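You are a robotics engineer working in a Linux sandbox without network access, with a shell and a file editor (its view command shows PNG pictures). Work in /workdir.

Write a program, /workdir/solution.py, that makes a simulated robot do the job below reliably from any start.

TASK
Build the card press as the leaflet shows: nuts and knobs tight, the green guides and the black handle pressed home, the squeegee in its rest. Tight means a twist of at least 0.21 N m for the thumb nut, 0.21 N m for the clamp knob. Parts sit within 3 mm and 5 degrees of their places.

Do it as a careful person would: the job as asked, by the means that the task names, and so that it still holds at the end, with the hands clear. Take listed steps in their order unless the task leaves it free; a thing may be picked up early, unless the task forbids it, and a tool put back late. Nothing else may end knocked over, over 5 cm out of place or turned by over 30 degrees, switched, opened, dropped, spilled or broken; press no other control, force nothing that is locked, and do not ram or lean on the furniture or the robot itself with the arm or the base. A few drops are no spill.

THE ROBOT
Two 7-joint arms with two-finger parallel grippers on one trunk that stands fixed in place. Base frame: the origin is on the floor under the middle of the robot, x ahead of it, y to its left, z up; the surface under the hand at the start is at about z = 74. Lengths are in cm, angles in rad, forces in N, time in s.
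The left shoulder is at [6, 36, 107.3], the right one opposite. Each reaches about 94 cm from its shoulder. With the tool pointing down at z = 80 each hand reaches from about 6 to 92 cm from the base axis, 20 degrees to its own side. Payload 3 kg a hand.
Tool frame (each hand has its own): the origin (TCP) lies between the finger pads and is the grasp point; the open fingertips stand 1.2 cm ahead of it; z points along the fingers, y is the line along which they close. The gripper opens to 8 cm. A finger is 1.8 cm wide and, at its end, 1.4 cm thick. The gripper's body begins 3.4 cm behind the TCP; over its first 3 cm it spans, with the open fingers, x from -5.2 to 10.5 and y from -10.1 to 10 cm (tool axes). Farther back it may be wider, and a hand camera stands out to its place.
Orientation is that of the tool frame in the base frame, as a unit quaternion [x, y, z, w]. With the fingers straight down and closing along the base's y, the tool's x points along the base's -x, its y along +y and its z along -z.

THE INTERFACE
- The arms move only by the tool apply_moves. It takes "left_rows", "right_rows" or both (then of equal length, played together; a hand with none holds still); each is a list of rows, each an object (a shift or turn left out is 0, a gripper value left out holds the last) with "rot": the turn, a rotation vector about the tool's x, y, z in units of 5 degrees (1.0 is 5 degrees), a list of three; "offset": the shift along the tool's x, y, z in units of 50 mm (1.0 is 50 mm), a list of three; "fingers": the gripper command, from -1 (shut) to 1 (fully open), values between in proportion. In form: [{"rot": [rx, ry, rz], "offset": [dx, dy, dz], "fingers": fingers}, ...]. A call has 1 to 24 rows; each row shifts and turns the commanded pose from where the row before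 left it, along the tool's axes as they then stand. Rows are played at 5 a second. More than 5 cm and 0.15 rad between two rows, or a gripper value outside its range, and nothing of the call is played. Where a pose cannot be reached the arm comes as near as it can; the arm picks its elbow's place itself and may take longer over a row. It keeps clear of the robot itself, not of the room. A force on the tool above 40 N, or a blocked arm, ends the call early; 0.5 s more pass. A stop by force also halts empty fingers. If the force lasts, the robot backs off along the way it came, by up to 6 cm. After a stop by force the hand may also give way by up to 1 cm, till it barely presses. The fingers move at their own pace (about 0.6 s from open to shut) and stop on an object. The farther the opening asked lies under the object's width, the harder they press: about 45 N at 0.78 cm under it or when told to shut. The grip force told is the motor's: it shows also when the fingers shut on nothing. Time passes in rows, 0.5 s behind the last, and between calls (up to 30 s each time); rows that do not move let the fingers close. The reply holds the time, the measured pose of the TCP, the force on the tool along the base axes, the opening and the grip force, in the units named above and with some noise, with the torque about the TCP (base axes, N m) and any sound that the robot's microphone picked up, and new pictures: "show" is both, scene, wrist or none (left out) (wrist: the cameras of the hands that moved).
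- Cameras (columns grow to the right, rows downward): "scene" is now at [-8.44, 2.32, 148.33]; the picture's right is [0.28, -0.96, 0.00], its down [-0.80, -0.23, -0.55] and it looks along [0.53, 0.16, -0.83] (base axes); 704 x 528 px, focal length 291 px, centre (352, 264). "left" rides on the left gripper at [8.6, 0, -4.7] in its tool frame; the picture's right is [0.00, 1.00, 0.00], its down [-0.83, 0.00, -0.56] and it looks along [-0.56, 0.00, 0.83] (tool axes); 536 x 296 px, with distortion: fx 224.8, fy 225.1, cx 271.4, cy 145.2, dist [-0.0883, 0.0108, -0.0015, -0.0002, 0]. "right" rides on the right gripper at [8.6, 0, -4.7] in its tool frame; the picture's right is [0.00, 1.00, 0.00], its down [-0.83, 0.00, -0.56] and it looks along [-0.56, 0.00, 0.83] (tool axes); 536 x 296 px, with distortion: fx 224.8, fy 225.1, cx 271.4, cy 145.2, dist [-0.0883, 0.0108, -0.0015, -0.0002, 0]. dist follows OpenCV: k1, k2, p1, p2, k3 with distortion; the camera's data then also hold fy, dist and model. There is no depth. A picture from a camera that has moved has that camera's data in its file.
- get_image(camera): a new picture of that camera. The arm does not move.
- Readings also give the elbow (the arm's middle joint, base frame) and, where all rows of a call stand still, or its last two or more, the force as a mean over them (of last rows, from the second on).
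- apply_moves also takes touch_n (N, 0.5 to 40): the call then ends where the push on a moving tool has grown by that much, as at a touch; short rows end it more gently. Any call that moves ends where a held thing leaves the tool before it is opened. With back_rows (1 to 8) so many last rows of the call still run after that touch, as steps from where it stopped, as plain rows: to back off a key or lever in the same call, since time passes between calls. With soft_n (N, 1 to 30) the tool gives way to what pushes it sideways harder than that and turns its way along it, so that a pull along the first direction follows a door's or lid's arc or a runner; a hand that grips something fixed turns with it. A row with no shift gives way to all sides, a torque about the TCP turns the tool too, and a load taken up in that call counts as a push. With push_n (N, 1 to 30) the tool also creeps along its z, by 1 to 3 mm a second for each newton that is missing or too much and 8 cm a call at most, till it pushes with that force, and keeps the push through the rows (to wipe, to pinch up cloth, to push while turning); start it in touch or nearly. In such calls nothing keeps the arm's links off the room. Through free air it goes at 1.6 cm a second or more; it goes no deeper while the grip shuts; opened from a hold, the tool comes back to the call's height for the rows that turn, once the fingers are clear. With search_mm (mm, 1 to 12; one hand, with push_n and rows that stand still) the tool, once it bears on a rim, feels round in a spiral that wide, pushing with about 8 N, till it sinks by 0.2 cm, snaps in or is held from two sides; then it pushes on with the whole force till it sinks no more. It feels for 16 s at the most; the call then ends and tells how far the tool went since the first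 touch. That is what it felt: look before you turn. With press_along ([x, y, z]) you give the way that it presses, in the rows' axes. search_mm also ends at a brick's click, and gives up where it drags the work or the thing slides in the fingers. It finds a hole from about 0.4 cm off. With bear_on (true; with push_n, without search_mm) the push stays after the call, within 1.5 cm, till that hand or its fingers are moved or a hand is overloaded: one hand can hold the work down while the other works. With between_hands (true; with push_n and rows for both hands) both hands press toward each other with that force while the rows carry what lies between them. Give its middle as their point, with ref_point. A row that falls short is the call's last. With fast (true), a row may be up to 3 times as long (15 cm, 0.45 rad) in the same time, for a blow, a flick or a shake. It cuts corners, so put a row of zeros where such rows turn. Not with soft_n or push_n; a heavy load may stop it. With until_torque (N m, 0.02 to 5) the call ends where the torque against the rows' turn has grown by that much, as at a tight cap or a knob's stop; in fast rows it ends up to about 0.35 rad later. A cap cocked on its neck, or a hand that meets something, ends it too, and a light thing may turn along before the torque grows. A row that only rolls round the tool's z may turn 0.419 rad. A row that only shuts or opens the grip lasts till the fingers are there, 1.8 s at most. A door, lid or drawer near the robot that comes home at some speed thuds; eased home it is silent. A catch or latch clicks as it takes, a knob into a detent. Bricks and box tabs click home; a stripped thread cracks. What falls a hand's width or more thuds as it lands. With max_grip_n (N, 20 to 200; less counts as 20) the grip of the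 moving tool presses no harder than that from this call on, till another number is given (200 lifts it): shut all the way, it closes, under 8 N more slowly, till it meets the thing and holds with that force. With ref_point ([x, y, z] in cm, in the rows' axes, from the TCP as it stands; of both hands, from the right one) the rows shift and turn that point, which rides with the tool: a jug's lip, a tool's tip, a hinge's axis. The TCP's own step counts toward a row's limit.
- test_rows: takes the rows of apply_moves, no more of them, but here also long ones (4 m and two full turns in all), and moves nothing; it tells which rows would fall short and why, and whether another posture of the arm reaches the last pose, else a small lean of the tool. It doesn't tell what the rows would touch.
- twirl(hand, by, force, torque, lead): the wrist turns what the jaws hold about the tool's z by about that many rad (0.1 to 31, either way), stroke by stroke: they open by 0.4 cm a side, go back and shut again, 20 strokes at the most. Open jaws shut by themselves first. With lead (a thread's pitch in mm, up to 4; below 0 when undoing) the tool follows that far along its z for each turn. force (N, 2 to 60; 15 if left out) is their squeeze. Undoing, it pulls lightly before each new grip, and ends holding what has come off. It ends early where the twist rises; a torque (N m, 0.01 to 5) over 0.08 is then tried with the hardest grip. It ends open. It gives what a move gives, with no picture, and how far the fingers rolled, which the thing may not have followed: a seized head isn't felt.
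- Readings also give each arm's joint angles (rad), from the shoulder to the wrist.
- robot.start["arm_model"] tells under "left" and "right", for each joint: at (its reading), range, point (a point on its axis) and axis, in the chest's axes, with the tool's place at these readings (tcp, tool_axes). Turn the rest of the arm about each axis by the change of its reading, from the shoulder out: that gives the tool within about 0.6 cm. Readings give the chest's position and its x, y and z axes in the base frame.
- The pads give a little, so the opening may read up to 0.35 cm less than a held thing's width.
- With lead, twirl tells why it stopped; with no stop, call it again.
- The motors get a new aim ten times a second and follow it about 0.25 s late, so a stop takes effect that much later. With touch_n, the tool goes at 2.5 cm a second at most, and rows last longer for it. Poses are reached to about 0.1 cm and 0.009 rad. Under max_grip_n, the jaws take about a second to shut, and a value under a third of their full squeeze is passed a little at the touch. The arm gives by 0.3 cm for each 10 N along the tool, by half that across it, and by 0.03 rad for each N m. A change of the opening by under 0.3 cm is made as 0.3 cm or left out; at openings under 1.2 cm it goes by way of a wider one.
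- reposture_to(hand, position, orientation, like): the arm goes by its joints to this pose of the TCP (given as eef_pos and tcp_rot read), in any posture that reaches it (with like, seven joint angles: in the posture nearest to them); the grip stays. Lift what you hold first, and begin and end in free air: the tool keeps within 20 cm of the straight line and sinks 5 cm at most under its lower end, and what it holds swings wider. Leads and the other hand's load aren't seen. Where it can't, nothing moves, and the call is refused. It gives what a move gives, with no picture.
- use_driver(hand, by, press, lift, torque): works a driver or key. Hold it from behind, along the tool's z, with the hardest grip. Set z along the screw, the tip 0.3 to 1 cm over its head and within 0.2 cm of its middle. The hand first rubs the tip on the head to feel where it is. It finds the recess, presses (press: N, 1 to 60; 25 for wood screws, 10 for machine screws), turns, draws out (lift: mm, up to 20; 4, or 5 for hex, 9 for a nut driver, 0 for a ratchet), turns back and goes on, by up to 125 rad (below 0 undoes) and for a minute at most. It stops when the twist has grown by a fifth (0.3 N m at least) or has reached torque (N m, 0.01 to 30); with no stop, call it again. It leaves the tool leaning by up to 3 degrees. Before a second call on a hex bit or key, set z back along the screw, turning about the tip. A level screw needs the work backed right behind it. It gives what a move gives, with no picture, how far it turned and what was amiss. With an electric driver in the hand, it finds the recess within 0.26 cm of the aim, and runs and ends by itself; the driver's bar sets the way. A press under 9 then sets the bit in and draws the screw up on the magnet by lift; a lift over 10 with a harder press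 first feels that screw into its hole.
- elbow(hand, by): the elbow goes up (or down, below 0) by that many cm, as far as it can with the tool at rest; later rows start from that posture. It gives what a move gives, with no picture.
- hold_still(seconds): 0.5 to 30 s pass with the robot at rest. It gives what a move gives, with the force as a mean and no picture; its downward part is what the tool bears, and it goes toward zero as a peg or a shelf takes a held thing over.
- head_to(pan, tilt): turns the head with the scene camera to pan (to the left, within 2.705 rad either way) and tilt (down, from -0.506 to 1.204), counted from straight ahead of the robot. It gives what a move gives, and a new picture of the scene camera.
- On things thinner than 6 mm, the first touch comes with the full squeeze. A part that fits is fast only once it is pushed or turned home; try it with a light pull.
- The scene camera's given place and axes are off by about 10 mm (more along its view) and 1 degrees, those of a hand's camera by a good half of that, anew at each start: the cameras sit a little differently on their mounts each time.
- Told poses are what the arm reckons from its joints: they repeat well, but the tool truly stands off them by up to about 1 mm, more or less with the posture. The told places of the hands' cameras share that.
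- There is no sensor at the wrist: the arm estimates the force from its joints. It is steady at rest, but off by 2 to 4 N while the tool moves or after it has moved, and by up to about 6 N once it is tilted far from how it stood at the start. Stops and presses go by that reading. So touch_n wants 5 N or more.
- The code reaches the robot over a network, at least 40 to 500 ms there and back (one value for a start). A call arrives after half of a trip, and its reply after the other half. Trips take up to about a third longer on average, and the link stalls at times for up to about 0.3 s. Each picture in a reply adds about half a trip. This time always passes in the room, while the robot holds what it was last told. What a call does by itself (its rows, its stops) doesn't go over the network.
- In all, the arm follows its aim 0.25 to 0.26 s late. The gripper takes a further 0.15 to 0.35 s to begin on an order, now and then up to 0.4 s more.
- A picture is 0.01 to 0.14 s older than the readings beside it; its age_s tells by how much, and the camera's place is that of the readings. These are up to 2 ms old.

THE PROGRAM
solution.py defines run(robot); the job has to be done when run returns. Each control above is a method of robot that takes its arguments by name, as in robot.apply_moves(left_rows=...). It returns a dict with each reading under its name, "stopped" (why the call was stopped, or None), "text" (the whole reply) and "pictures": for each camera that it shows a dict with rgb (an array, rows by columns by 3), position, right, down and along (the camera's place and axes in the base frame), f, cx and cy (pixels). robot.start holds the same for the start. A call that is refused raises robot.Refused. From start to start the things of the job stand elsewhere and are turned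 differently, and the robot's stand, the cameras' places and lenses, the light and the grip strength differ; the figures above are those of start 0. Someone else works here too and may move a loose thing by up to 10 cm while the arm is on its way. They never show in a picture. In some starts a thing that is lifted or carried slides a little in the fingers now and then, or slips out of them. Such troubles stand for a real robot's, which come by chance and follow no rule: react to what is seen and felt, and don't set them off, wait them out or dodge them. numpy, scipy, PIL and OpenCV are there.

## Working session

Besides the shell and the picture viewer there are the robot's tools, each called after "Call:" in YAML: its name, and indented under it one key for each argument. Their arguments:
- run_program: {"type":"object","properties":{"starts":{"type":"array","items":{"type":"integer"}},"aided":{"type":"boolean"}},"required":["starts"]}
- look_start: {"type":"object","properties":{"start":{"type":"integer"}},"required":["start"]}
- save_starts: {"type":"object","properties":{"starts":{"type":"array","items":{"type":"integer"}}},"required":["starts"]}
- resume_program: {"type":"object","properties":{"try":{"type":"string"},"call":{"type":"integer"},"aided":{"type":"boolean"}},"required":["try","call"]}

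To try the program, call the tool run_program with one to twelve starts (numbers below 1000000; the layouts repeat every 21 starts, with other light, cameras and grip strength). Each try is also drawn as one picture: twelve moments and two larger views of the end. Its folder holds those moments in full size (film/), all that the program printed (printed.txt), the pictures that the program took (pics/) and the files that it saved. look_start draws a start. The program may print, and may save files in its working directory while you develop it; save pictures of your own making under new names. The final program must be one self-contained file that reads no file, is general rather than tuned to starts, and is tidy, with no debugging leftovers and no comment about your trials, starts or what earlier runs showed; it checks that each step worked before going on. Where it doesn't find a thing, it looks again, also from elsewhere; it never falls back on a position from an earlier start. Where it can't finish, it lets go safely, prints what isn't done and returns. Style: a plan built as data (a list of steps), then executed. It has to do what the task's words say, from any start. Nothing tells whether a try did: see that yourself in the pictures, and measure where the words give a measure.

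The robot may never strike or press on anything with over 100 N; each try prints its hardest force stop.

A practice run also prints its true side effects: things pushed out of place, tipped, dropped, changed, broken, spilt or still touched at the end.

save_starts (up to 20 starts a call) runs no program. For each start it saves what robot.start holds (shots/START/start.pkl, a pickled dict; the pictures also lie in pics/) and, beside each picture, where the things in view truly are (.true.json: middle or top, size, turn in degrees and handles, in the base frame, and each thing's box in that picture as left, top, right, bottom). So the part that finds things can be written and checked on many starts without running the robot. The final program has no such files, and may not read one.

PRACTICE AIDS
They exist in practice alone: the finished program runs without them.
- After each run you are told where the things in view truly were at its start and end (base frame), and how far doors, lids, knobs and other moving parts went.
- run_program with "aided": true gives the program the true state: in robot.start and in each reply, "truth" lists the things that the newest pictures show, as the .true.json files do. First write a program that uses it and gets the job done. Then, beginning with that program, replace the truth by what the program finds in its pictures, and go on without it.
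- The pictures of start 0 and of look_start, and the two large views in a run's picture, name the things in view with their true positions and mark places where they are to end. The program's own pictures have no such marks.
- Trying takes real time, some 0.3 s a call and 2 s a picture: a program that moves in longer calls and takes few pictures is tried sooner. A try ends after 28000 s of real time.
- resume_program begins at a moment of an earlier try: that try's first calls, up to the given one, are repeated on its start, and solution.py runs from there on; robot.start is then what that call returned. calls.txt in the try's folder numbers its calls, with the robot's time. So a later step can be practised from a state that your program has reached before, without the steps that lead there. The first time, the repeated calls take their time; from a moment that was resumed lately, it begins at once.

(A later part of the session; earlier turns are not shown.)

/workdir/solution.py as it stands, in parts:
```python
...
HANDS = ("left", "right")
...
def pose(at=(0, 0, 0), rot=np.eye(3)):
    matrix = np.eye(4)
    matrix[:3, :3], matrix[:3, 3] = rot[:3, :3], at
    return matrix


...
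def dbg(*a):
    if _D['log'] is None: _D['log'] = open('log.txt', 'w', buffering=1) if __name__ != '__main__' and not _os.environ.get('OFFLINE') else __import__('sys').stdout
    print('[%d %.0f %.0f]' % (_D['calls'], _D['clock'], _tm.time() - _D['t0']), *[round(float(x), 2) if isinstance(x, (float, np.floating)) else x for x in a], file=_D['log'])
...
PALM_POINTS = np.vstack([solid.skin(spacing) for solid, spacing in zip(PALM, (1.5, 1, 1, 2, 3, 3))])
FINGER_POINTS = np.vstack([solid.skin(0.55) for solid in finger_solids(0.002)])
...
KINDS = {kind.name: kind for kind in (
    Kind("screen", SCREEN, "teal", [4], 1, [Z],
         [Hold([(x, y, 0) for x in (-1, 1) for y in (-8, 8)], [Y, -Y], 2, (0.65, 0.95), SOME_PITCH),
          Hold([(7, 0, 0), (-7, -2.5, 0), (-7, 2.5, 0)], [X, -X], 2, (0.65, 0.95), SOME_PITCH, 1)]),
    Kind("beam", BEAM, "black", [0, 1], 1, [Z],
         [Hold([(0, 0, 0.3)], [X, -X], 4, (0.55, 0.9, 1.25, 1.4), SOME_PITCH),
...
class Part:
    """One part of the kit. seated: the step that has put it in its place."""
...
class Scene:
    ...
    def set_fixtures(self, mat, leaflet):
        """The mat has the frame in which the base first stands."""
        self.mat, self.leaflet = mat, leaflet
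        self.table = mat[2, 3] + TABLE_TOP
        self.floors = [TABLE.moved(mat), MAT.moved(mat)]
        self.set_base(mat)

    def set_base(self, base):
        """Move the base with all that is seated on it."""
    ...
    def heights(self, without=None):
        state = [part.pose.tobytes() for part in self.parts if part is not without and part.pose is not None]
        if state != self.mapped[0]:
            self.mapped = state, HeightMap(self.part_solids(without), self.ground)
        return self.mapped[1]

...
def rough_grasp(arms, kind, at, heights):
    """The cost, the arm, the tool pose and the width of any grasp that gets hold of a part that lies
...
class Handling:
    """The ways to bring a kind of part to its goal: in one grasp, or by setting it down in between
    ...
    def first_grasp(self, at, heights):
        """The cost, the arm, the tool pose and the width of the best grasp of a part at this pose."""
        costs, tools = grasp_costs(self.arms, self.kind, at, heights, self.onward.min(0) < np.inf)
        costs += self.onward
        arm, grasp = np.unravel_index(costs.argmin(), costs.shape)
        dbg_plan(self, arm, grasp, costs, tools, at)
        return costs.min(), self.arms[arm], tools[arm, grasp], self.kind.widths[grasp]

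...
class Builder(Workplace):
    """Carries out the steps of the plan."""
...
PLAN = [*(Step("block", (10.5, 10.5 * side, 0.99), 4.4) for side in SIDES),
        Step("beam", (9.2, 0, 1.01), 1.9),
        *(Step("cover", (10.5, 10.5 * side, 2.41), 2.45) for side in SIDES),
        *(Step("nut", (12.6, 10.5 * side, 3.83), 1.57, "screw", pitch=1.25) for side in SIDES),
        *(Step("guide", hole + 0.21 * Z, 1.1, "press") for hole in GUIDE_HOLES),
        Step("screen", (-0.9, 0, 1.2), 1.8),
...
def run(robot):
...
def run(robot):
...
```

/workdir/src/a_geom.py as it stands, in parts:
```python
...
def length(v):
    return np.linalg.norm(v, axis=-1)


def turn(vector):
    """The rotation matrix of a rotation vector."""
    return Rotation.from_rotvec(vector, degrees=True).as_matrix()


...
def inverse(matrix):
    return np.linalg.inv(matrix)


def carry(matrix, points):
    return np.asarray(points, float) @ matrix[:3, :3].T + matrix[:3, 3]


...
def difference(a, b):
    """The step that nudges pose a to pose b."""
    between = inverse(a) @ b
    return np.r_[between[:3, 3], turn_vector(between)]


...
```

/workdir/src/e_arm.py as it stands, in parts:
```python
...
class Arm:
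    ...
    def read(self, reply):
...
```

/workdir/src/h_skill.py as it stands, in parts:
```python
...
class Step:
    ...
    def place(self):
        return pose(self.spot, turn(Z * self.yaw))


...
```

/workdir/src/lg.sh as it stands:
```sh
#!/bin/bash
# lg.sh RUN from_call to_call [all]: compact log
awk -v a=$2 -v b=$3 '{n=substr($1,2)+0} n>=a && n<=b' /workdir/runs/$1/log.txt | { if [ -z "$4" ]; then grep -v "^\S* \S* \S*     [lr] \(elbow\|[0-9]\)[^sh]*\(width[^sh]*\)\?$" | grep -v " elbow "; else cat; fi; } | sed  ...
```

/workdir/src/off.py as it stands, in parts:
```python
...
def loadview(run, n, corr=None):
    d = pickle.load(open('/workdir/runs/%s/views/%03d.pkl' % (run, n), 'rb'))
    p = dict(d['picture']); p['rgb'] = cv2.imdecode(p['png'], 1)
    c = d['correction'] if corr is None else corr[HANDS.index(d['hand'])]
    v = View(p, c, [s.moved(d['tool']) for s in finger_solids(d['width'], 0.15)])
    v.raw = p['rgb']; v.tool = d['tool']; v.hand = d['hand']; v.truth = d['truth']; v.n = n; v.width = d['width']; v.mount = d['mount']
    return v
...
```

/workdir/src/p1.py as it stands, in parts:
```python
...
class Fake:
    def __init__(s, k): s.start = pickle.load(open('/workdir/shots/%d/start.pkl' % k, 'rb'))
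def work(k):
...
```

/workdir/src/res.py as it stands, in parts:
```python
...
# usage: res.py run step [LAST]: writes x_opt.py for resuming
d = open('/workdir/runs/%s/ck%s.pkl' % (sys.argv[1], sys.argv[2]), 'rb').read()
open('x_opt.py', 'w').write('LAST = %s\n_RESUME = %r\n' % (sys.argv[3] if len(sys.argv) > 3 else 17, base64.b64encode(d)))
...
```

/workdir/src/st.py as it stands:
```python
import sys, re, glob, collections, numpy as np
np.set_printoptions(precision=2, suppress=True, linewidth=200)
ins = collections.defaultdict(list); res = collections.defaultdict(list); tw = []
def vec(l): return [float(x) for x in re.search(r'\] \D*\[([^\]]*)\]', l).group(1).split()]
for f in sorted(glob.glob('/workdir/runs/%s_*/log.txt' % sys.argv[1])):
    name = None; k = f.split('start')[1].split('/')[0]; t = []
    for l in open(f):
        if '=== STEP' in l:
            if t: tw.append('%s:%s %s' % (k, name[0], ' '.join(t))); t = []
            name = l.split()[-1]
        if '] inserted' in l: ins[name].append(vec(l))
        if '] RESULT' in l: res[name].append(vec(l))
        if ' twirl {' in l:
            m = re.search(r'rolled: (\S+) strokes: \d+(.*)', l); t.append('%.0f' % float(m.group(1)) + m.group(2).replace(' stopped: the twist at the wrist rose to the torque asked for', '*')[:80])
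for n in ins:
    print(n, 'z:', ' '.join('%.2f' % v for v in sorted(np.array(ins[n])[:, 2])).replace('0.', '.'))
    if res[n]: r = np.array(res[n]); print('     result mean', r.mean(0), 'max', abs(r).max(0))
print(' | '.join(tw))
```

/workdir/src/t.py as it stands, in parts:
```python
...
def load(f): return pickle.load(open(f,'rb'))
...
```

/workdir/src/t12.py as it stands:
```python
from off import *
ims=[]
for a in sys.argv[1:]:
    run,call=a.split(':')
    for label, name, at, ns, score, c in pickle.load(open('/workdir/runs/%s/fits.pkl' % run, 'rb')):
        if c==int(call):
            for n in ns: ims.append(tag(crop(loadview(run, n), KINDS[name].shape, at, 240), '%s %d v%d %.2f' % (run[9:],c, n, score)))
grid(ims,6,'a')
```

```bash
cd /workdir/src; export OMP_NUM_THREADS=1 OPENBLAS_NUM_THREADS=1; grep -h "found\|measure cover" ../runs/018_start12/log.txt | sed -n '11,24p' | cut -c1-260; echo; grep -h "found cover\|measure cover" ../runs/018_start0/log.txt | sed -n '6,22p' | cut -c1-260; echo;  grep -h "found cover\|measure cover\|rough" ../runs/018_start9/log.txt | sed -n '5,32p' | cut -c1-260
```

```text
[165 388 806] found beam 1 0.65 [44.7  26.96 77.67] tilt 12.2/93 yaw 6.8;
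[193 483 931] measure cover 0.79 [0.72 0.75] [ 45.9  -13.06  75.36] tilt 0.0/-144 yaw 89.2 moved [-0.01  0.01  0.05] mid [ 45.9  -13.06  75.36]
[195 488 937] measure cover 0.78 [0.71 0.73 0.75] [ 45.91 -13.06  75.36] tilt 0.0/157 yaw 89.0 moved [ 0.01  0.   -0.01] mid [ 45.91 -13.06  75.36]
[242 595 1263] found cover 1 0.73 [50.3  -2.82 76.02] tilt 42.4/114 yaw 24.1; 0.28 [55.86  6.95 78.42] tilt 0.0/-15 yaw 89.3; 0.25 [54.17 25.23 77.24] tilt 0.0/-165 yaw -0.1;
[247 625 1298] measure cover 0.77 [0.69 0.75] [ 47.89 -21.93  75.36] tilt 0.0/-152 yaw 5.3 moved [-0.03  0.06  0.16] mid [ 47.89 -21.93  75.36]
[249 630 1303] measure cover 0.79 [0.69 0.75 0.79] [ 47.89 -21.93  75.36] tilt 0.0/-166 yaw 5.3 moved [-0.  0. -0.] mid [ 47.89 -21.93  75.36]
[266 667 1361] measure cover 0.66 [0.63 0.74] [54.06  2.6  79.32] tilt 0.0/-91 yaw -179.8 moved [0.07 0.06 0.  ] mid [54.06  2.6  79.32]
[272 686 1386] measure cover 0.76 [0.74 0.77] [50.27 -2.75 76.12] tilt 42.6/114 yaw 24.2 moved [-0.03  0.07  0.1 ] mid [50.27 -2.75 76.12]
[275 697 1399] measure cover 0.69 [0.56 0.79 0.65] [50.28 -2.77 76.16] tilt 43.1/114 yaw 24.3 moved [ 0.01 -0.02  0.04] mid [50.28 -2.77 76.16]
[288 724 1459] measure cover nothing
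[329 802 1568] found cover 1 0.51 [46.72 -5.37 75.96] tilt 90.0/-150 yaw -60.0; 0.31 [54.89  0.96 76.05] tilt 43.0/-89 yaw 0.6; 0.29 [54.45 25.99 75.8 ] tilt 64.3/98 yaw -176.4;
[334 829 1602] measure cover 0.43 [0.73 0.22] [46.75 -5.29 76.16] tilt 93.6/-150 yaw -59.8 moved [0.03 0.07 0.2 ] mid [46.75 -5.29 76.16]
[340 848 1624] measure cover 0.32 [0.41 0.33] [46.69 -5.34 76.14] tilt 90.0/-150 yaw -59.7 moved [-0.05 -0.04 -0.02] mid [46.69 -5.34 76.14]
[380 927 1730] found cover 1 0.53 [46.73 -5.38 75.92] tilt 90.0/-150 yaw -60.0; 0.24 [55.36  7.48 78.84] tilt 74.3/3 yaw 94.2; 0.24 [57.    7.44 76.13] tilt 35.3/162 yaw 84.5;

[162 337 696] measure cover 0.78 [0.73 0.75 0.86] [ 51.39 -21.78  75.06] tilt 10.2/-93 yaw 108.0 moved [ 0. -0.  0.] mid [ 51.39 -21.78  75.06]
[212 417 809] found cover 1 0.50 [52.77  7.29 76.02] tilt 90.0/72 yaw 162.2; 0.25 [59.8  29.11 79.74] tilt 114.4/-180 yaw -89.5; 0.22 [61.5  29.13 78.24] tilt 0.0/-40 yaw 89.9;
[217 440 833] measure cover 0.19 [0.25 0.2 ] [52.76  7.32 76.06] tilt 90.0/72 yaw 162.3 moved [-0.01  0.03  0.04] mid [52.76  7.32 76.06]
[221 448 843] measure cover 0.27 [0.21 0.4 ] [60.22 28.88 78.65] tilt 112.2/180 yaw -87.6 moved [ 0.42 -0.24 -1.09] mid [60.22 28.88 78.65]
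[225 455 851] measure cover 0.33 [0.47 0.37] [61.58 29.28 78.66] tilt 63.0/0 yaw 88.4 moved [0.08 0.15 0.42] mid [61.58 29.28 78.66]
[229 462 860] measure cover 0.27 [0.13 0.29] [59.09 35.38 77.39] tilt 180.0/12 yaw 0.1 moved [ 0.7  -0.31 -0.62] mid [59.09 35.38 77.39]
[266 517 937] found cover 1 0.45 [52.76  7.3  76.05] tilt 90.0/72 yaw 162.2; 0.33 [34.29 20.79 77.9 ] tilt 90.0/180 yaw -90.5; 0.30 [61.85 29.18 76.36] tilt 5.7/-22 yaw 91.1;
[271 539 963] measure cover 0.18 [0.29 0.14] [52.75  7.32 76.07] tilt 90.0/72 yaw 162.5 moved [-0.01  0.02  0.02] mid [52.75  7.32 76.07]
[275 547 973] measure cover 0.18 [0.21 0.2 ] [34.04 20.54 77.93] tilt 90.0/180 yaw -90.4 moved [-0.25 -0.25  0.02] mid [34.04 20.54 77.93]
[280 558 1018] measure cover 0.25 [0.48 0.67] [61.77 29.11 76.35] tilt 14.8/-2 yaw 90.0 moved [-0.09 -0.06 -0.02] mid [61.77 29.11 76.35]
[284 576 1186] measure cover nothing
[323 643 1281] found cover 1 0.50 [52.78  7.28 76.03] tilt 90.0/72 yaw 162.3; 0.26 [59.82 29.14 79.71] tilt 114.8/-180 yaw -89.4; 0.24 [59.85 35.58 75.9 ] tilt 110.6/-86 yaw 2.5;
[328 670 1312] measure cover 0.21 [0.26 0.23] [52.77  7.3  76.07] tilt 90.0/72 yaw 162.4 moved [-0.02  0.02  0.05] mid [52.77  7.3  76.07]
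[332 678 1323] measure cover 0.28 [0.21 0.39] [59.54 29.26 80.27] tilt 111.7/-180 yaw -90.6 moved [-0.28  0.12  0.56] mid [59.54 29.26 80.27]
[336 685 1333] measure cover 0.2 [0.36 0.44] [59.9  34.46 75.87] tilt 31.3/-100 yaw 16.9 moved [ 0.06 -1.13 -0.03] mid [59.9  34.46 75.87]
[340 692 1343] measure cover 0.17 [0.36 0.11] [58.95 35.21 78.21] tilt 113.7/-90 yaw 0.0 moved [-0.35 -0.5   0.19] mid [58.95 35.21 78.21]
[378 751 1429] found cover 1 0.56 [ 61.92 -10.76  75.09] tilt 19.9/-178 yaw 90.2; 0.48 [52.77  7.29 76.05] tilt 90.0/72 yaw 162.1; 0.47 [61.86 29.4  76.23] tilt 11.0/-15 yaw 90.9;

[300 659 1375] found cover 1 0.49 [52.41  8.61 76.08] tilt 90.0/95 yaw -175.0; 0.42 [54.88 10.48 75.74] tilt 36.3/-97 yaw 1.0; 0.32 [55.6  29.02 78.39] tilt 0.0/-60 yaw 90.0;
[305 686 1407] measure cover 0.26 [0.57 0.15] [52.41  8.62 76.09] tilt 90.0/95 yaw -174.8 moved [-0.    0.01  0.01] mid [52.41  8.62 76.09]
[309 695 1418] measure cover 0.39 [0.41 0.  ] [55.13 10.47 75.17] tilt 30.1/-107 yaw 1.5 moved [ 0.24 -0.01 -0.57] mid [55.13 10.47 75.17]
[313 704 1430] measure cover nothing
[352 772 1528] found cover 1 0.49 [52.4   8.62 76.06] tilt 90.0/95 yaw -175.0; 0.43 [54.92 10.55 75.67] tilt 25.2/-108 yaw 1.6; 0.22 [56.58 17.02 77.77] tilt 12.7/-175 yaw 90.5;
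[357 803 1563] measure cover 0.28 [0.59 0.19] [52.4   8.64 76.1 ] tilt 91.1/95 yaw -174.8 moved [0.   0.02 0.04] mid [52.4   8.64 76.1 ]
[361 812 1573] measure cover 0.39 [0.43 0.  ] [55.17 10.5  74.92] tilt 23.3/-114 yaw 1.5 moved [ 0.25 -0.05 -0.74] mid [55.17 10.5  74.92]
[365 822 1589] measure cover nothing
[404 890 1696] found cover 1 0.48 [52.43  8.6  76.04] tilt 90.0/95 yaw -174.9; 0.42 [54.97 10.5  75.21] tilt 29.3/103 yaw 1.1; 0.32 [55.87 16.97 78.42] tilt 0.0/-85 yaw 90.2;
[409 922 1735] measure cover 0.25 [0.54 0.13] [52.43  8.63 76.07] tilt 90.0/95 yaw -174.7 moved [-0.    0.03  0.03] mid [52.43  8.63 76.07]
[413 931 1747] measure cover nothing
[417 939 1759] measure cover 0.36 [0.27 0.43] [55.68 16.95 78.4 ] tilt 0.0/-113 yaw 90.0 moved [-0.19 -0.02 -0.02] mid [55.68 16.95 78.4 ]
[421 948 1771] measure cover 0.38 [0.44 0.27] [55.64 16.97 78.43] tilt 0.0/-166 yaw 89.7 moved [-0.04  0.02  0.02] mid [55.64 16.97 78.43]
[421 948 1772] rough cover inf left 6.39 [55.45 16.97 78.59] tilt 50.0/180 yaw 0.0
[462 1022 1886] found cover 1 0.49 [52.42  8.62 76.07] tilt 90.0/95 yaw -174.9; 0.33 [55.61 16.99 78.43] tilt 0.0/33 yaw 90.2; 0.23 [53.42 35.86 77.94] tilt 101.9/-90 yaw 0.1;
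[467 1050 1920] measure cover 0.23 [0.51 0.15] [52.43  8.62 76.05] tilt 91.5/95 yaw -174.8 moved [ 0.01 -0.01 -0.02] mid [52.43  8.62 76.05]
[471 1058 1932] measure cover 0.34 [0.43 0.25] [55.65 16.95 78.4 ] tilt 0.0/-140 yaw 90.0 moved [ 0.04 -0.04 -0.02] mid [55.65 16.95 78.4 ]
[475 1067 1944] measure cover 0.2 [0.23 0.22] [53.85 35.48 77.64] tilt 146.8/-90 yaw 0.0 moved [ 0.43 -0.38 -0.3 ] mid [53.85 35.48 77.64]
[479 1076 1957] measure cover 0.34 [0.42 0.18] [54.35 10.46 77.07] tilt 0.0/-11 yaw 0.2 moved [-0.2   0.26 -1.26] mid [54.35 10.46 77.07]
[484 1092 1975] measure cover 0.74 [0.68 0.7 ] [ 63.51 -15.5   74.42] tilt 0.0/-67 yaw 51.6 moved [ 0.04  0.05 -0.03] mid [ 63.51 -15.5   74.42]
[486 1096 1980] measure cover 0.71 [0.67 0.66 0.66] [ 63.5  -15.49  74.43] tilt 0.0/-96 yaw 51.6 moved [-0.02  0.01  0.  ] mid [ 63.5  -15.49  74.43]
[501 1124 2025] measure cover 0.61 [0.68 0.67] [53.92 12.44 79.28] tilt 0.0/67 yaw 0.1 moved [-0.05 -0.11 -0.01] mid [53.92 12.44 79.28]
[537 1182 2116] found cover 1 0.58 [52.41  8.6  76.06] tilt 90.0/95 yaw -174.6; 0.49 [29.1  23.5  78.27] tilt 94.3/180 yaw -90.1; 0.37 [29.38 24.11 74.97] tilt 85.4/-0 yaw 89.9;
[542 1208 2148] measure cover 0.37 [0.66 0.18] [52.42  8.64 76.08] tilt 90.0/95 yaw -174.7 moved [0.01 0.03 0.02] mid [52.42  8.64 76.08]
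```

```bash
cd /workdir/src; export OMP_NUM_THREADS=1 OPENBLAS_NUM_THREADS=1; python3 t12.py 018_start12:272 018_start12:334 018_start12:340 018_start0:217 018_start0:271 018_start0:225 018_start9:305 018_start9:309 018_start9:421 018_start9:542 018_start0:280 018_start9:479; ./lg.sh 018_start12 272 290
```

```text
272 measure cover 0.76 [0.74 0.77] [50.27 -2.75 76.12] tilt 42.6/114 yaw 24.2 moved [-0.03 0.07 0.1 ] mid [50.27 -2.75 76.12]
272 plan cover [50.27 -2.75 76.12] tilt 42.6/114 yaw 24.2 -> left cost inf direct inf grasp [-0.69 0. 0.58] off 50 w 2.4 tooltilt 62 yaw 63
272 rough cover 10.02 left 4.45 [48.93 -3.9 76.37] tilt 10.0/-120 yaw -120.0
275 measure cover 0.69 [0.56 0.79 0.65] [50.28 -2.77 76.16] tilt 43.1/114 yaw 24.3 moved [ 0.01 -0.02 0.04] mid [50.28 -2.77 76.16]
275 follow [ 0. -0.05 0.01 -0.44 -0.05 0.01]
277 l 6 {'touch_n': 8} [48.95 -3.88 76.41] e [ 0. 0.04 -0. ] [0.2 0. 0. ] F [-2. 0. 1.] w 5.15 0 J38/37/6
279 rest [-1.63 0.6 0.41] tilt 0.0/54 yaw 144.2
281 grip cover [0.07 0.09 0.07] [1.56 0.59 0.53] change [ 0. -0.01 -0. ] [-0. -0. 0.]
282 l 6 {'touch_n': 7} [47.55 -6.94 76.59] e [ 0.04 -0.02 0.26] [ 0.3 0.2 -0.3] F [-0. 0. -0.] w 0.9 31 J44/40/3 stop6: touch
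284 miss cover [ -6.74 -28.76 -2.95 -0. 0. 83.63] [54.1, 2.9, 79.3]
284 plan cover [47.27 -5.23 76.35] tilt 0.0/-6 yaw 83.8 -> left cost 0.0 direct 0.0 grasp [0. 0. 0.9] off 0 w 2.4 tooltilt 0 yaw -96
288 measure cover nothing
288 SETBACK the cover is not where it was
```

View /workdir/v/a.png

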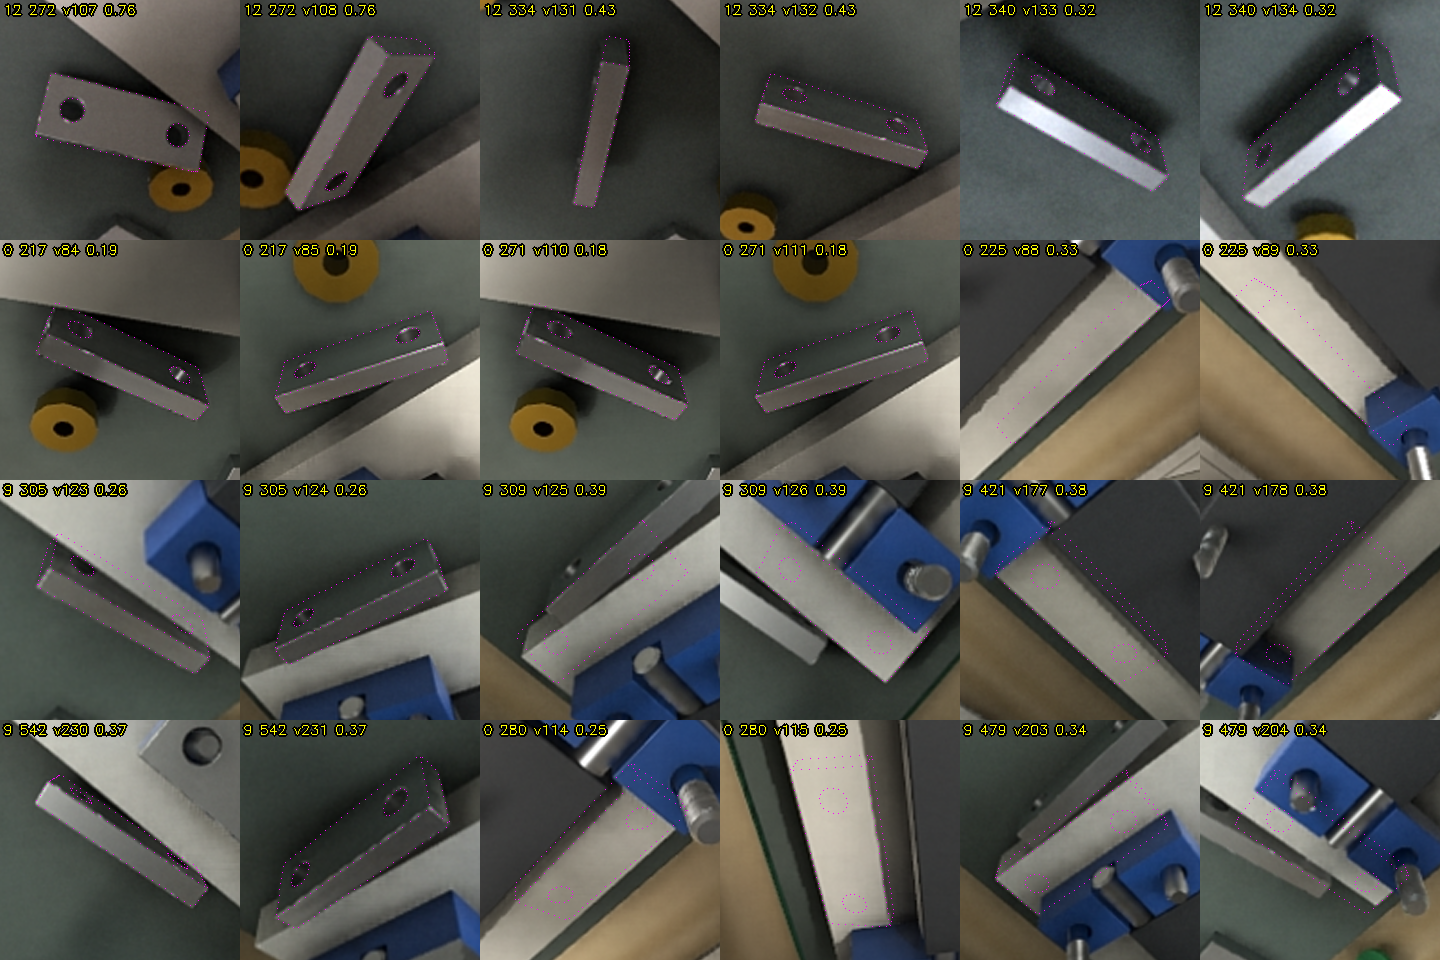

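```bash
cd /workdir/src; export OMP_NUM_THREADS=1 OPENBLAS_NUM_THREADS=1; grep -h "found bar\|measure bar\|rough bar" ../runs/018_start4/log.txt | sed -n '4,24p' | cut -c1-230; echo; grep -h "found handle\|measure handle\|rough handle" ../runs/018_start17/log.txt | cut -c1-230; echo; grep -h "rough\|measure guide" ../runs/018_start2/log.txt | tail -2 | cut -c1-230
```

```text
[787 1874 4055] found bar 1 0.30 [64.72 34.33 77.1 ] tilt 4.0/-96 yaw -0.4; 0.18 [70.8  24.91 77.01] tilt 12.0/-27 yaw 93.0; 0.11 [78.13 20.3  74.78] tilt 31.2/103 yaw 27.8;
[791 1893 4072] measure bar nothing
[796 1904 4087] measure bar 0.18 [0.32 0.43] [70.68 24.95 77.38] tilt 16.7/-16 yaw 92.0 moved [-0.12  0.04  0.38] mid [70.68 24.95 77.38]
[833 1961 4175] found bar 1 0.29 [51.84 34.46 77.3 ] tilt 0.0/-121 yaw -0.2; 0.26 [64.01 34.38 77.03] tilt 17.5/125 yaw -179.9; 0.24 [56.92 34.6  79.28] tilt 0.0/80 yaw -0.5;
[837 1983 4202] measure bar nothing
[841 1990 4213] measure bar nothing
[845 1997 4223] measure bar 0.23 [0.28 0.16] [56.77 34.46 79.36] tilt 0.0/-63 yaw -0.4 moved [-0.15 -0.14  0.08] mid [56.77 34.46 79.36]
[850 2009 4239] measure bar nothing
[890 2075 4340] found bar 1 0.42 [64.62 11.42 77.24] tilt 0.3/111 yaw 179.5; 0.22 [57.37 11.5  77.23] tilt 0.0/-10 yaw -0.3; 0.21 [62.34 34.32 79.05] tilt 0.0/6 yaw -1.9;
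[896 2103 4368] measure bar nothing
[900 2110 4378] measure bar nothing
[904 2117 4386] measure bar 0.27 [0.31 0.22] [62.34 34.16 79.13] tilt 0.0/-8 yaw -1.1 moved [-0.   -0.16  0.09] mid [62.34 34.16 79.13]
[942 2176 4470] found bar 1 0.19 [63.21 34.24 77.11] tilt 22.2/124 yaw -2.9;
[946 2192 4483] measure bar 0.17 [0.15 0.49] [63.52 34.05 76.91] tilt 31.7/-112 yaw -6.4 moved [ 0.31 -0.19 -0.2 ] mid [63.52 34.05 76.91]
[986 2256 4580] found bar 1 0.22 [64.48 34.28 77.37] tilt 18.1/129 yaw -1.7; 0.19 [57.4  33.91 79.18] tilt 0.0/-28 yaw -0.6; 0.16 [76.2  19.46 76.04] tilt 17.4/21 yaw 28.1;
[990 2279 4607] measure bar 0.12 [0.18 0.27] [64.39 34.18 77.25] tilt 20.4/133 yaw -0.6 moved [-0.09 -0.09 -0.12] mid [64.39 34.18 77.25]
[994 2286 4619] measure bar 0.19 [0.24 0.28] [57.78 33.71 78.1 ] tilt 12.3/90 yaw -0.4 moved [ 0.38 -0.2  -1.08] mid [57.78 33.71 78.1 ]
[1000 2300 4639] measure bar 0.72 [0.73 0.71] [74.95 19.14 77.44] tilt 21.4/-0 yaw 27.0 moved [-1.25 -0.32  1.4 ] mid [74.95 19.14 77.44]
[1004 2308 4650] measure bar 0.62 [0.57 0.66] [74.93 19.14 77.45] tilt 21.4/-0 yaw 27.0 moved [-0.02  0.01  0.01] mid [74.93 19.14 77.45]
[1006 2312 4657] measure bar 0.63 [0.52 0.68 0.7 ] [74.96 19.14 77.42] tilt 21.3/0 yaw 26.9 moved [ 0.03  0.   -0.03] mid [74.96 19.14 77.42]
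[1021 2339 4713] measure bar 0.75 [0.68 0.72] [66.15 22.71 79.47] tilt 0.0/-157 yaw -90.3 moved [-0.02  0.02  0.09] mid [66.15 22.71 79.47]

[65 112 377] found handle 1 0.70 [67.18 -8.5  76.83] tilt 0.0/-35 yaw 12.0; 0.23 [40.58 13.52 76.55] tilt 2.5/147 yaw 11.8; 0.16 [40.68 22.82 76.54] tilt 0.0/-109 yaw 12.0;
[551 1511 3552] found handle 1 0.55 [70.96 -7.83 75.53] tilt 162.1/5 yaw -40.6; 0.14 [40.27 13.46 77.88] tilt 78.0/179 yaw -1.2; 0.11 [61.66  9.41 78.73] tilt 97.6/-84 yaw -170.4;
[556 1544 3585] measure handle 0.51 [0.7  0.58] [70.96 -7.78 75.58] tilt 161.7/6 yaw -40.9 moved [-0.    0.05  0.05] mid [70.74 -7.8  76.24]
[665 1910 4462] found handle 1 0.39 [59.86 22.53 80.42] tilt 0.0/38 yaw -67.9; 0.23 [41.2  14.04 78.36] tilt 78.0/2 yaw -177.6; 0.11 [62.81 30.42 78.03] tilt 72.0/96 yaw -87.3;
[669 1936 4494] measure handle 0.36 [0.52 0.47] [59.85 22.51 80.41] tilt 0.0/-139 yaw -74.5 moved [-0.   -0.02 -0.  ] mid [59.85 22.51 79.71]
[674 1948 4511] measure handle 0.23 [0.3  0.26] [41.24 13.76 78.09] tilt 78.0/0 yaw -179.8 moved [ 0.04 -0.28 -0.28] mid [40.55 13.76 77.94]
[761 2130 4903] found handle 1 0.25 [64.53 26.36 76.5 ] tilt 0.0/-49 yaw -21.9; 0.24 [40.23 13.78 78.96] tilt 0.0/179 yaw -56.7; 0.22 [56.61 22.37 78.16] tilt 78.0/99 yaw -80.9;
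[765 2158 4934] measure handle nothing
[770 2169 4950] measure handle 0.26 [0.31 0.18] [40.06 13.84 78.91] tilt 31.8/124 yaw -118.9 moved [-0.18  0.06 -0.05] mid [40.26 13.54 78.32]
[774 2177 4961] measure handle 0.21 [0.36 0.16] [56.27 22.33 78.91] tilt 71.1/125 yaw 18.4 moved [-0.34 -0.04  0.75] mid [56.65 21.79 78.69]
[778 2186 4972] measure handle 0.22 [0.52 0.34] [40.3  22.92 76.67] tilt 17.6/-7 yaw -162.3 moved [-0.09  0.14 -0.12] mid [40.09 22.94 76.01]
[841 2451 5708] found handle 1 0.24 [40.68 23.02 76.4 ] tilt 4.8/112 yaw -164.3; 0.24 [40.64 13.14 78.17] tilt 78.0/-1 yaw 179.5; 0.21 [40.39 23.85 79.92] tilt 0.0/-91 yaw 14.9;
[845 2478 5741] measure handle nothing
[850 2489 5756] measure handle 0.24 [0.67 0.47] [39.91 14.07 76.37] tilt 119.4/179 yaw 106.3 moved [-0.73  0.92 -1.8 ] mid [40.52 14.06 76.72]
[854 2497 5768] measure handle 0.12 [0.02 0.23] [39.81 23.83 80.32] tilt 4.2/-154 yaw 6.8 moved [-0.58 -0.02  0.4 ] mid [39.86 23.85 79.62]
[858 2505 5779] measure handle 0.15 [0.04 0.26] [39.8  12.42 80.08] tilt 12.8/-108 yaw 27.2 moved [ 0.01 -0.04  0.24] mid [39.84 12.56 79.4 ]
[897 2568 5881] found handle 1 0.31 [57.17 21.57 78.73] tilt 0.0/-102 yaw -131.6; 0.24 [40.41 13.54 76.7 ] tilt 0.0/28 yaw 8.7; 0.20 [62.17 24.93 79.41] tilt 64.2/-98 yaw 78.0;
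[902 2600 5916] measure handle 0.26 [0.31 0.27] [57.13 21.57 78.74] tilt 15.3/-41 yaw 166.5 moved [-0.04  0.    0.  ] mid [56.99 21.69 78.06]
[906 2608 5929] measure handle 0.28 [0.36 0.71] [40.34 13.3  77.25] tilt 0.0/31 yaw 7.4 moved [-0.07 -0.24  0.54] mid [40.34 13.3  76.55]
[910 2617 5943] measure handle 0.19 [0.57 0.35] [62.79 24.92 78.33] tilt 91.8/-93 yaw -19.6 moved [ 0.63 -0.01 -1.08] mid [62.83 25.62 78.35]
[914 2626 5955] measure handle 0.17 [0.54 0.28] [61.62  9.59 78.97] tilt 58.2/90 yaw -138.8 moved [ 0.31  0.37 -0.78] mid [61.62  8.99 78.6 ]
[952 2690 6058] found handle 1 0.24 [40.8  23.18 76.31] tilt 7.0/-101 yaw 75.2; 0.23 [40.66 13.62 76.58] tilt 3.1/-96 yaw -16.7; 0.21 [40.91 13.64 78.76] tilt 11.0/99 yaw 15.1;
[956 2716 6085] measure handle nothing
[960 2723 6096] measure handle 0.33 [0.   0.57] [40.69 13.58 76.67] tilt 0.0/59 yaw -15.2 moved [ 0.03 -0.04  0.09] mid [40.69 13.58 75.97]
[964 2731 6107] measure handle 0.15 [0.2  0.12] [41.11 13.59 78.54] tilt 0.0/137 yaw 11.4 moved [ 0.2  -0.05 -0.22] mid [41.11 13.59 77.84]
[968 2739 6118] measure handle 0.18 [0.19 0.16] [40.96 22.71 78.93] tilt 28.3/-17 yaw 66.6 moved [-0.06 -0.25 -0.4 ] mid [40.64 22.8  78.31]
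[1007 2801 6219] found handle 1 0.25 [39.97 14.23 77.91] tilt 95.4/-180 yaw 102.0; 0.23 [40.34 22.8  76.96] tilt 0.0/44 yaw -21.1; 0.23 [56.56 21.71 77.72] tilt 168.5/132 yaw -70.3;
[1012 2834 6253] measure handle 0.26 [0.33 0.32] [39.83 13.84 78.09] tilt 99.8/-178 yaw -100.9 moved [-0.14 -0.39  0.18] mid [40.52 13.87 78.21]
[1016 2842 6264] measure handle 0.26 [0.66 0.34] [40.38 22.75 76.99] tilt 2.5/-35 yaw -24.5 moved [ 0.04 -0.05  0.03] mid [40.35 22.77 76.29]
[1020 2850 6277] measure handle 0.19 [0.27 0.2 ] [56.26 21.64 77.77] tilt 167.8/-174 yaw -77.2 moved [-0.3  -0.06  0.04] mid [56.4  21.66 78.45]
[1024 2858 6287] measure handle 0.16 [0.53 0.24] [61.61  9.54 78.97] tilt 60.5/90 yaw -118.4 moved [ 0.35  0.28 -0.82] mid [61.61  8.93 78.62]
[1061 2919 6375] found handle 1 0.29 [40.35 23.5  79.43] tilt 4.2/-128 yaw -157.7; 0.27 [40.62 14.56 77.22] tilt 3.5/88 yaw 12.8; 0.22 [40.64 12.08 78.81] tilt 32.6/-89 yaw 38.0;
[1065 2941 6400] measure handle 0.19 [0.25 0.12] [40.05 23.31 79.44] tilt 11.6/108 yaw -165.1 moved [-0.3  -0.18  0.01] mid [40.09 23.18 78.75]
[1069 2949 6409] measure handle 0.24 [0.47 0.42] [40.48 14.09 77.02] tilt 10.0/-11 yaw -103.1 moved [-0.13 -0.47 -0.2 ] mid [40.36 14.11 76.33]
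[1074 2959 6422] measure handle 0.16 [0.07 0.25] [39.89 12.39 79.9 ] tilt 13.8/-102 yaw 45.3 moved [-0.75  0.32  1.09] mid [39.92 12.55 79.22]
[1078 2968 6434] measure handle 0.2 [0.   0.21] [40.56 23.01 76.5 ] tilt 6.4/45 yaw 7.0 moved [-0.11  0.14  0.02] mid [40.5  22.96 75.81]
[1117 3030 6529] found handle 1 0.49 [57.02 21.56 78.7 ] tilt 78.0/-3 yaw 177.4; 0.25 [40.45 13.55 76.57] tilt 1.0/162 yaw 10.3; 0.23 [61.94  7.97 78.59] tilt 88.1/-92 yaw 5.1;
[1122 3062 6559] measure handle 0.43 [0.49 0.57] [56.97 21.51 78.68] tilt 74.9/-3 yaw 102.2 moved [-0.04 -0.05 -0.02] mid [56.3  21.55 78.49]
[1127 3074 6574] measure handle 0.46 [0.49 0.56] [57.   21.5  78.66] tilt 78.0/-3 yaw 98.9 moved [ 0.03 -0.01 -0.02] mid [56.32 21.54 78.51]
[1130 3079 6580] measure handle 0.52 [0.54 0.55 0.82] [56.99 21.51 78.65] tilt 78.0/-2 yaw 99.4 moved [-0.01  0.01 -0.01] mid [56.31 21.54 78.5 ]
[1147 3117 6640] measure handle 0.61 [0.55 0.59] [53.34 -6.03 76.83] tilt 0.0/129 yaw -13.1 moved [0.36 0.22 0.01] mid [53.34 -6.03 76.13]
[1149 3120 6645] measure handle 0.64 [0.54 0.6  0.64] [53.33 -6.03 76.84] tilt 0.0/17 yaw -12.7 moved [-0.01 -0.    0.01] mid [53.33 -6.03 76.14]
[1168 3152 6705] measure handle 0.77 [0.77 0.65] [45.46 18.09 80.83] tilt 0.0/-146 yaw -38.0 moved [ 0.02  0.03 -0.04] mid [45.46 18.09 80.13]

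[993 2194 4583] measure guide 0.6 [0.55 0.56] [ 33.55 -22.28  76.2 ] tilt 114.0/51 yaw -128.8 moved [-0.01 -0.01 -0.  ] mid [ 33.75 -22.03  76.05]
[993 2194 4583] rough guide inf left 2.89 [ 33.56 -21.95  76.21] tilt 50.0/180 yaw 0.0
```

```bash
cd /workdir/src; export OMP_NUM_THREADS=1 OPENBLAS_NUM_THREADS=1; cat > t14.py <<'E'
from off import *
import solution, time, resource, tracemalloc
class Fake:
    def __init__(s, k): s.start = pickle.load(open('/workdir/shots/%d/start.pkl' % k, 'rb'))
def builder(run, step):
    ck = pickle.load(open('/workdir/runs/%s/ck%s.pkl' % (run, step), 'rb'))
    w = Builder(Fake(int(run.split('start')[1]) % 21)); w.set_fixtures(ck['mat'], ck['leaflet']); w.set_base(ck['base'])
    w.parts = [Part(KINDS[n], p, l, s and PLAN[s - 1]) for n, p, l, s in ck['parts']]
    for a, d in zip(w.arms, ck['arms']): a.__dict__.update(d)
    w.ck = ck
    return w
def views(w, run, ns):
    vs = [loadview(run, n, [a.correction for a in w.arms]) for n in ns]
    for v in vs: v.white = w.arms[HANDS.index(v.hand)].white
    return vs
if __name__ == '__main__':
    print(resource.getrusage(0).ru_maxrss / 1e3)
    w = builder('018_start9', 4)
    at = [f for f in pickle.load(open('/workdir/runs/018_start9/fits.pkl', 'rb')) if f[5] == 542][0][2]
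    t = time.time(); tracemalloc.start(); print(rough_grasp(w.arms, KINDS['cover'], at, w.heights())[0], time.time() - t, tracemalloc.get_traced_memory()[1] / 1e6, resource.getrusage(0).ru_maxrss / 1e3, len(FINGER_POINTS), len(PALM_POINTS))
    for n, k in KINDS.items():
        tracemalloc.reset_peak(); t = time.time(); h = Handling(w, k, w.base @ [s for s in PLAN if s.name == n][0].place, w.heights()); h.first_grasp(pose([45, -10, 78]), w.heights())
        print(n, len(k.grasps) * len(k.symmetries), '%.1fs %.0fMB' % (time.time() - t, tracemalloc.get_traced_memory()[1] / 1e6))
E
python3 t14.py | grep -v plan
```

```text
106.42
[0 0 1] rough cover 12.93 right 6.43 [52.42  8.45 76.33] tilt 0.0/0 yaw 90.0
12.929977671322535 0.7512705326080322 140.915273 242.052 470 826
screen 176 0.5s 48MB
beam 75 0.2s 44MB
bar 220 0.1s 45MB
squeegee 342 0.6s 44MB
block 516 0.7s 45MB
nut 3504 0.9s 89MB
knob 4060 2.5s 97MB
guide 2712 0.6s 76MB
cover 696 0.8s 51MB
handle 1752 0.5s 67MB
```

```bash
cd /workdir/src; python3 st.py 018 | cut -c1-330; cat t10.py; python3 t10.py 018 | cut -c1-250
```

```text
block z: -.03 -.03 -.02 -.02 -.00 -.00 .00 .01 .02 .03 .04 .08 .08 .09 .10 .10 .10 .11 .11 .12 .13 .14 .15 .16
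     result mean [ 0.06 -0.02  0.    0.14] max [0.1  0.09 0.   0.38]
beam z: -.01 .01 .01 .02 .03 .03 .03 .04 .05 .05 .05 .97
     result mean [ 0.1  -0.06  0.    0.15] max [0.19 0.1  0.   0.75]
cover z: .00 -.00 .00 -.00 .00 .01 .01 .03 .03 .03 .04 .04 .05 .05 .05 .06 .09 .09 .09 .10 2.31
     result mean [0.07 0.01 0.   0.24] max [0.13 0.09 0.   0.6 ]
nut z: .65 .74 .75 .77 .78 .78 .78 .78 .79 .80 .82 .82 .82 .83 .84 .86 1.46 1.58
     result mean [0.03 0.04 0.   0.  ] max [0.14 0.1  0.   0.  ]
guide z: .05 .07 .08 .08 .09 .09 .09 .10 .10 .11 .11 .11 .11 .11 .11 .11 .11 .11 .12 .12 .12 .12 .12 .13 .13 .13 .13 .14 .14 .15 .16 .16 .16 .16 .19
     result mean [ 0.03 -0.01  0.31  0.  ] max [0.13 0.07 0.73 0.  ]
screen z: .03 .04 .05 .05 .07 .10 .10 .90 .93
     result mean [0.09 0.02 0.   0.27] max [0.17 0.09 0.   0.64]
bar z: .02 .02 .08 .08 .08 .08 .08 .11
     result mean [0.13 0.05 0.   0.2 ] max [0.31 0.12 0.   0.42]
knob z: .51 .52 .56 .59 .59 .60 .61 .61 .61 .62 .62 .67 .86 1.39 1.51 1.55 1.91
     result mean [0.08 0.01 0.   0.  ] max [0.16 0.08 0.   0.  ]
handle z: .07 .09 .10 .10 .11 .13 .13 1.23
     result mean [ 0.08 -0.01  0.    0.  ] max [0.12 0.05 0.   0.  ]
squeegee z: .03 .03 .05 .07 .08 .08 .08 .10
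     result mean [ 0.13 -0.    1.9   0.2 ] max [0.2  0.04 3.06 0.44]
15:n 12 17 9* | 15:n 12 17 9* | 15:k 12 16 10* | 15:k 12 18 9* | 17:n 12 17 14 13* | 17:n 12 17 14* | 17:k 12 17 9* | 17:k 12 18 8* | 2:n 12 18 12* | 2:n 12 18 16 8* | 3:n 12 17 8* | 3:n 12 17 9* | 3:k 12 18 8* | 3:k 12 17 9* | 4:n 12 16 11* | 4:n 12 18 14* | 4:k 12 18 8* | 4:k 12 18 8* | 5:n 12 16 10* | 5:n 12 18 8* | 5:k 12 17
import re,glob,sys
def vec(l): return [float(x) for x in re.search(r'\] \D*\[([^\]]*)\]', l).group(1).split()]
for f in sorted(glob.glob('/workdir/runs/%s_*/log.txt'%sys.argv[1])):
    out=''; st=-1; last=None
    for l in open(f):
        if '=== STEP' in l:
            st=int(l.split()[-2])
            if st in (2,11,12,13,14,15): out+=' |'+l.split()[-1][:2]
        if st not in (2,11,12,13,14,15): continue
        if '] carrier' in l: v=vec(l); out+=' c(%.2f %.2f %s)'%(v[0],v[1],l.split()[-1])
        if '] searched' in l: out+=' S'
        if '] miss' in l: last=vec(l)
        if '] RESULT' in l: out+=' m(%.2f %.2f)'%tuple(last[:2])
    print(f.split('start')[1].split('/')[0],out.replace('0.','.')[:260])
0  |be m(-.05 -.07)
12  |be m(-.07 .15)
15  |be m(-.09 -.08) |sc m(-.04 .03) |ba c(-.01 -.00 .0) m(-.27 .15) |kn c(.01 -.06 .78) S m(-.03 -.13) |kn c(-.02 .03 .73) m(-.03 -.16) |ha c(.02 .02 .59) m(.01 .12)
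17  |be m(-.07 -.01) |sc m(-.02 -.00) |ba c(.05 -.00 .65) m(-.05 .00) |kn c(-.03 -.13 .52) m(.01 -.05) |kn c(.00 -.14 .44) S c(.04 -.10 .55) m(.01 -.01) |ha c(.04 .04 .66) m(.01 .07)
2  |be S m(-.05 -.18)
3  |be m(-.07 .13) |sc m(-.02 -.07) |ba c(-.06 .00 .83) m(.17 .08) |kn c(-.01 -.01 .61) m(-.00 -.03) |kn c(-.16 -.01 .58) m(-.04 -.02) |ha c(.00 .02 .73) m(-.01 -.04)
4  |be m(-.02 -.03) |sc S m(.16 -.03) |ba c(.07 .08 .0) m(-.10 .01) |kn c(.02 .00 .73) m(.06 -.15) |kn c(-.06 .01 .59) m(.10 -.02) |ha c(-.18 .03 .75) S m(.08 -.02)
5  |be m(-.01 -.03) |sc m(-.04 -.11) |ba c(-.00 -.00 .0) m(.02 .02) |kn c(-.03 -.05 .59) m(.01 -.06) |kn c(-.08 .02 .7) S m(.03 -.06) |ha c(.06 -.01 .52) m(.02 .04)
6  |be m(-.09 -.03) |sc m(-.07 .01) |ba c(.04 .00 .0) m(-.12 .11) |kn c(.00 .03 .71) S m(-.02 -.06) |kn c(-.05 -.09 .59) m(-.07 -.09) |ha c(.08 -.10 .79) m(-.06 .04)
7  |be m(-.03 .10) |sc S m(.15 -.07) |ba c(.13 .00 .49) m(.12 .03) |kn c(.03 -.11 .62) m(.08 .13) |kn c(-.02 .19 .69) m(.03 .01) |ha c(-.16 -.01 .78) m(.10 .06)
8  |be m(-.04 .07) |sc m(.01 -.04) |ba c(.06 .02 .49) m(.11 -.01) |kn c(.02 -.09 .55) m(-.04 -.02) |kn c(-.12 .20 .67) m(-.04 -.03) |ha c(.01 -.03 .68) m(.02 -.07)
9  |be m(-.04 .02)
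```

```bash
cd /workdir/src; export OMP_NUM_THREADS=1; cat > tr.py <<'E'
# tr.py NNN...: true end offsets in the base's frame (aided runs)
from off import *
import collections
NAMES = dict(screen='small screen', beam='hinge beam', bar='clamp bar', squeegee='card squeegee', block='bearing block', nut='thumb nut', knob='clamp knob', guide='screen guide', cover='bearing cover', handle='lifting handle')
R = collections.defaultdict(list); first = True
for n in sys.argv[1:]:
  for run in sorted(glob.glob('/workdir/runs/%s_*' % n)):
    if 'is built' not in open(run + '/printed.txt').read(): continue
    fs = sorted(glob.glob(run + '/views/*.pkl')); base = pickle.load(open(run + '/ck16.pkl', 'rb'))['base']
    T = {}; B = None
    for f in fs[-14:]:
        for t in pickle.load(open(f, 'rb'))['truth'] or []:
            if first and t['name'] not in NAMES.values(): print(t)
            for k, s in enumerate(PLAN):
                if t['name'] == NAMES[s.name] and length(carry(base @ s.place, KINDS[s.name].middle) - t['centre']) < 1: T[k] = t
        first = False
    ref = [k for k in T if PLAN[k].name in ('guide', 'nut')]
    a = np.array([PLAN[k].place[:2, 3] for k in ref]); b = np.array([T[k]['centre'][:2] for k in ref])
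    ac, bc = a - a.mean(0), b - b.mean(0); th = np.degrees(np.arctan2((ac[:, 0] * bc[:, 1] - ac[:, 1] * bc[:, 0]).sum(), (ac * bc).sum()))
    Rm = turn(Z * th); tb = pose(np.r_[b.mean(0) - Rm[:2, :2] @ a.mean(0), 76.9], Rm)
    for k, t in T.items(): R[PLAN[k].name].append(carry(inverse(tb), t['centre']) - carry(PLAN[k].place, KINDS[PLAN[k].name].middle))
    R['base est'].append(difference(tb, base)[[0, 1, 5]]); R['base'].append([(tb[0, 3] - 43.5 + 2.5) % 5 - 2.5, (tb[1, 3] - 13 + 2.5) % 5 - 2.5, th])
for n, r in R.items(): r = np.array(r); print('%-9s %3d mean' % (n, len(r)), r.mean(0), 'sd', r.std(0), 'worst', np.sort(length(r[:, :2]))[::-1][:6])
E
python3 tr.py 016 017 018 | cut -c1-300
```

```text
block      38 mean [-0.01  0.02  0.01] sd [0.05 0.06 0.  ] worst [0.13 0.13 0.12 0.11 0.11 0.1 ]
cover      38 mean [-0.02  0.01 -0.01] sd [0.06 0.05 0.  ] worst [0.14 0.14 0.14 0.12 0.11 0.1 ]
beam       19 mean [ 0.01 -0.06 -0.01] sd [0.05 0.07 0.  ] worst [0.14 0.14 0.14 0.13 0.13 0.13]
screen     19 mean [ 0.02 -0.01  0.02] sd [0.05 0.05 0.  ] worst [0.12 0.11 0.1  0.1  0.1  0.1 ]
bar        19 mean [-0.01 -0.07 -0.02] sd [0.04 0.09 0.  ] worst [0.23 0.23 0.19 0.19 0.18 0.14]
nut        38 mean [0.   0.   0.02] sd [0.02 0.02 0.  ] worst [0.06 0.05 0.04 0.04 0.04 0.04]
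knob       38 mean [-0.05 -0.06  0.02] sd [0.05 0.07 0.  ] worst [0.17 0.17 0.17 0.15 0.15 0.15]
guide      76 mean [-0.   -0.   -0.06] sd [0.02 0.02 0.  ] worst [0.06 0.06 0.06 0.05 0.05 0.05]
squeegee   19 mean [-0.01  0.03 -0.01] sd [0.06 0.08 0.  ] worst [0.18 0.17 0.14 0.14 0.14 0.1 ]
base est   19 mean [-0.02 -0.03 -0.05] sd [0.07 0.06 0.11] worst [0.31 0.17 0.12 0.11 0.1  0.09]
base       19 mean [-0.13 -0.03 -0.2 ] sd [0.14 0.07 0.16] worst [0.72 0.25 0.23 0.22 0.18 0.14]
handle      1 mean [ 0.1   0.   -0.02] sd [0. 0. 0.] worst [0.1]
```

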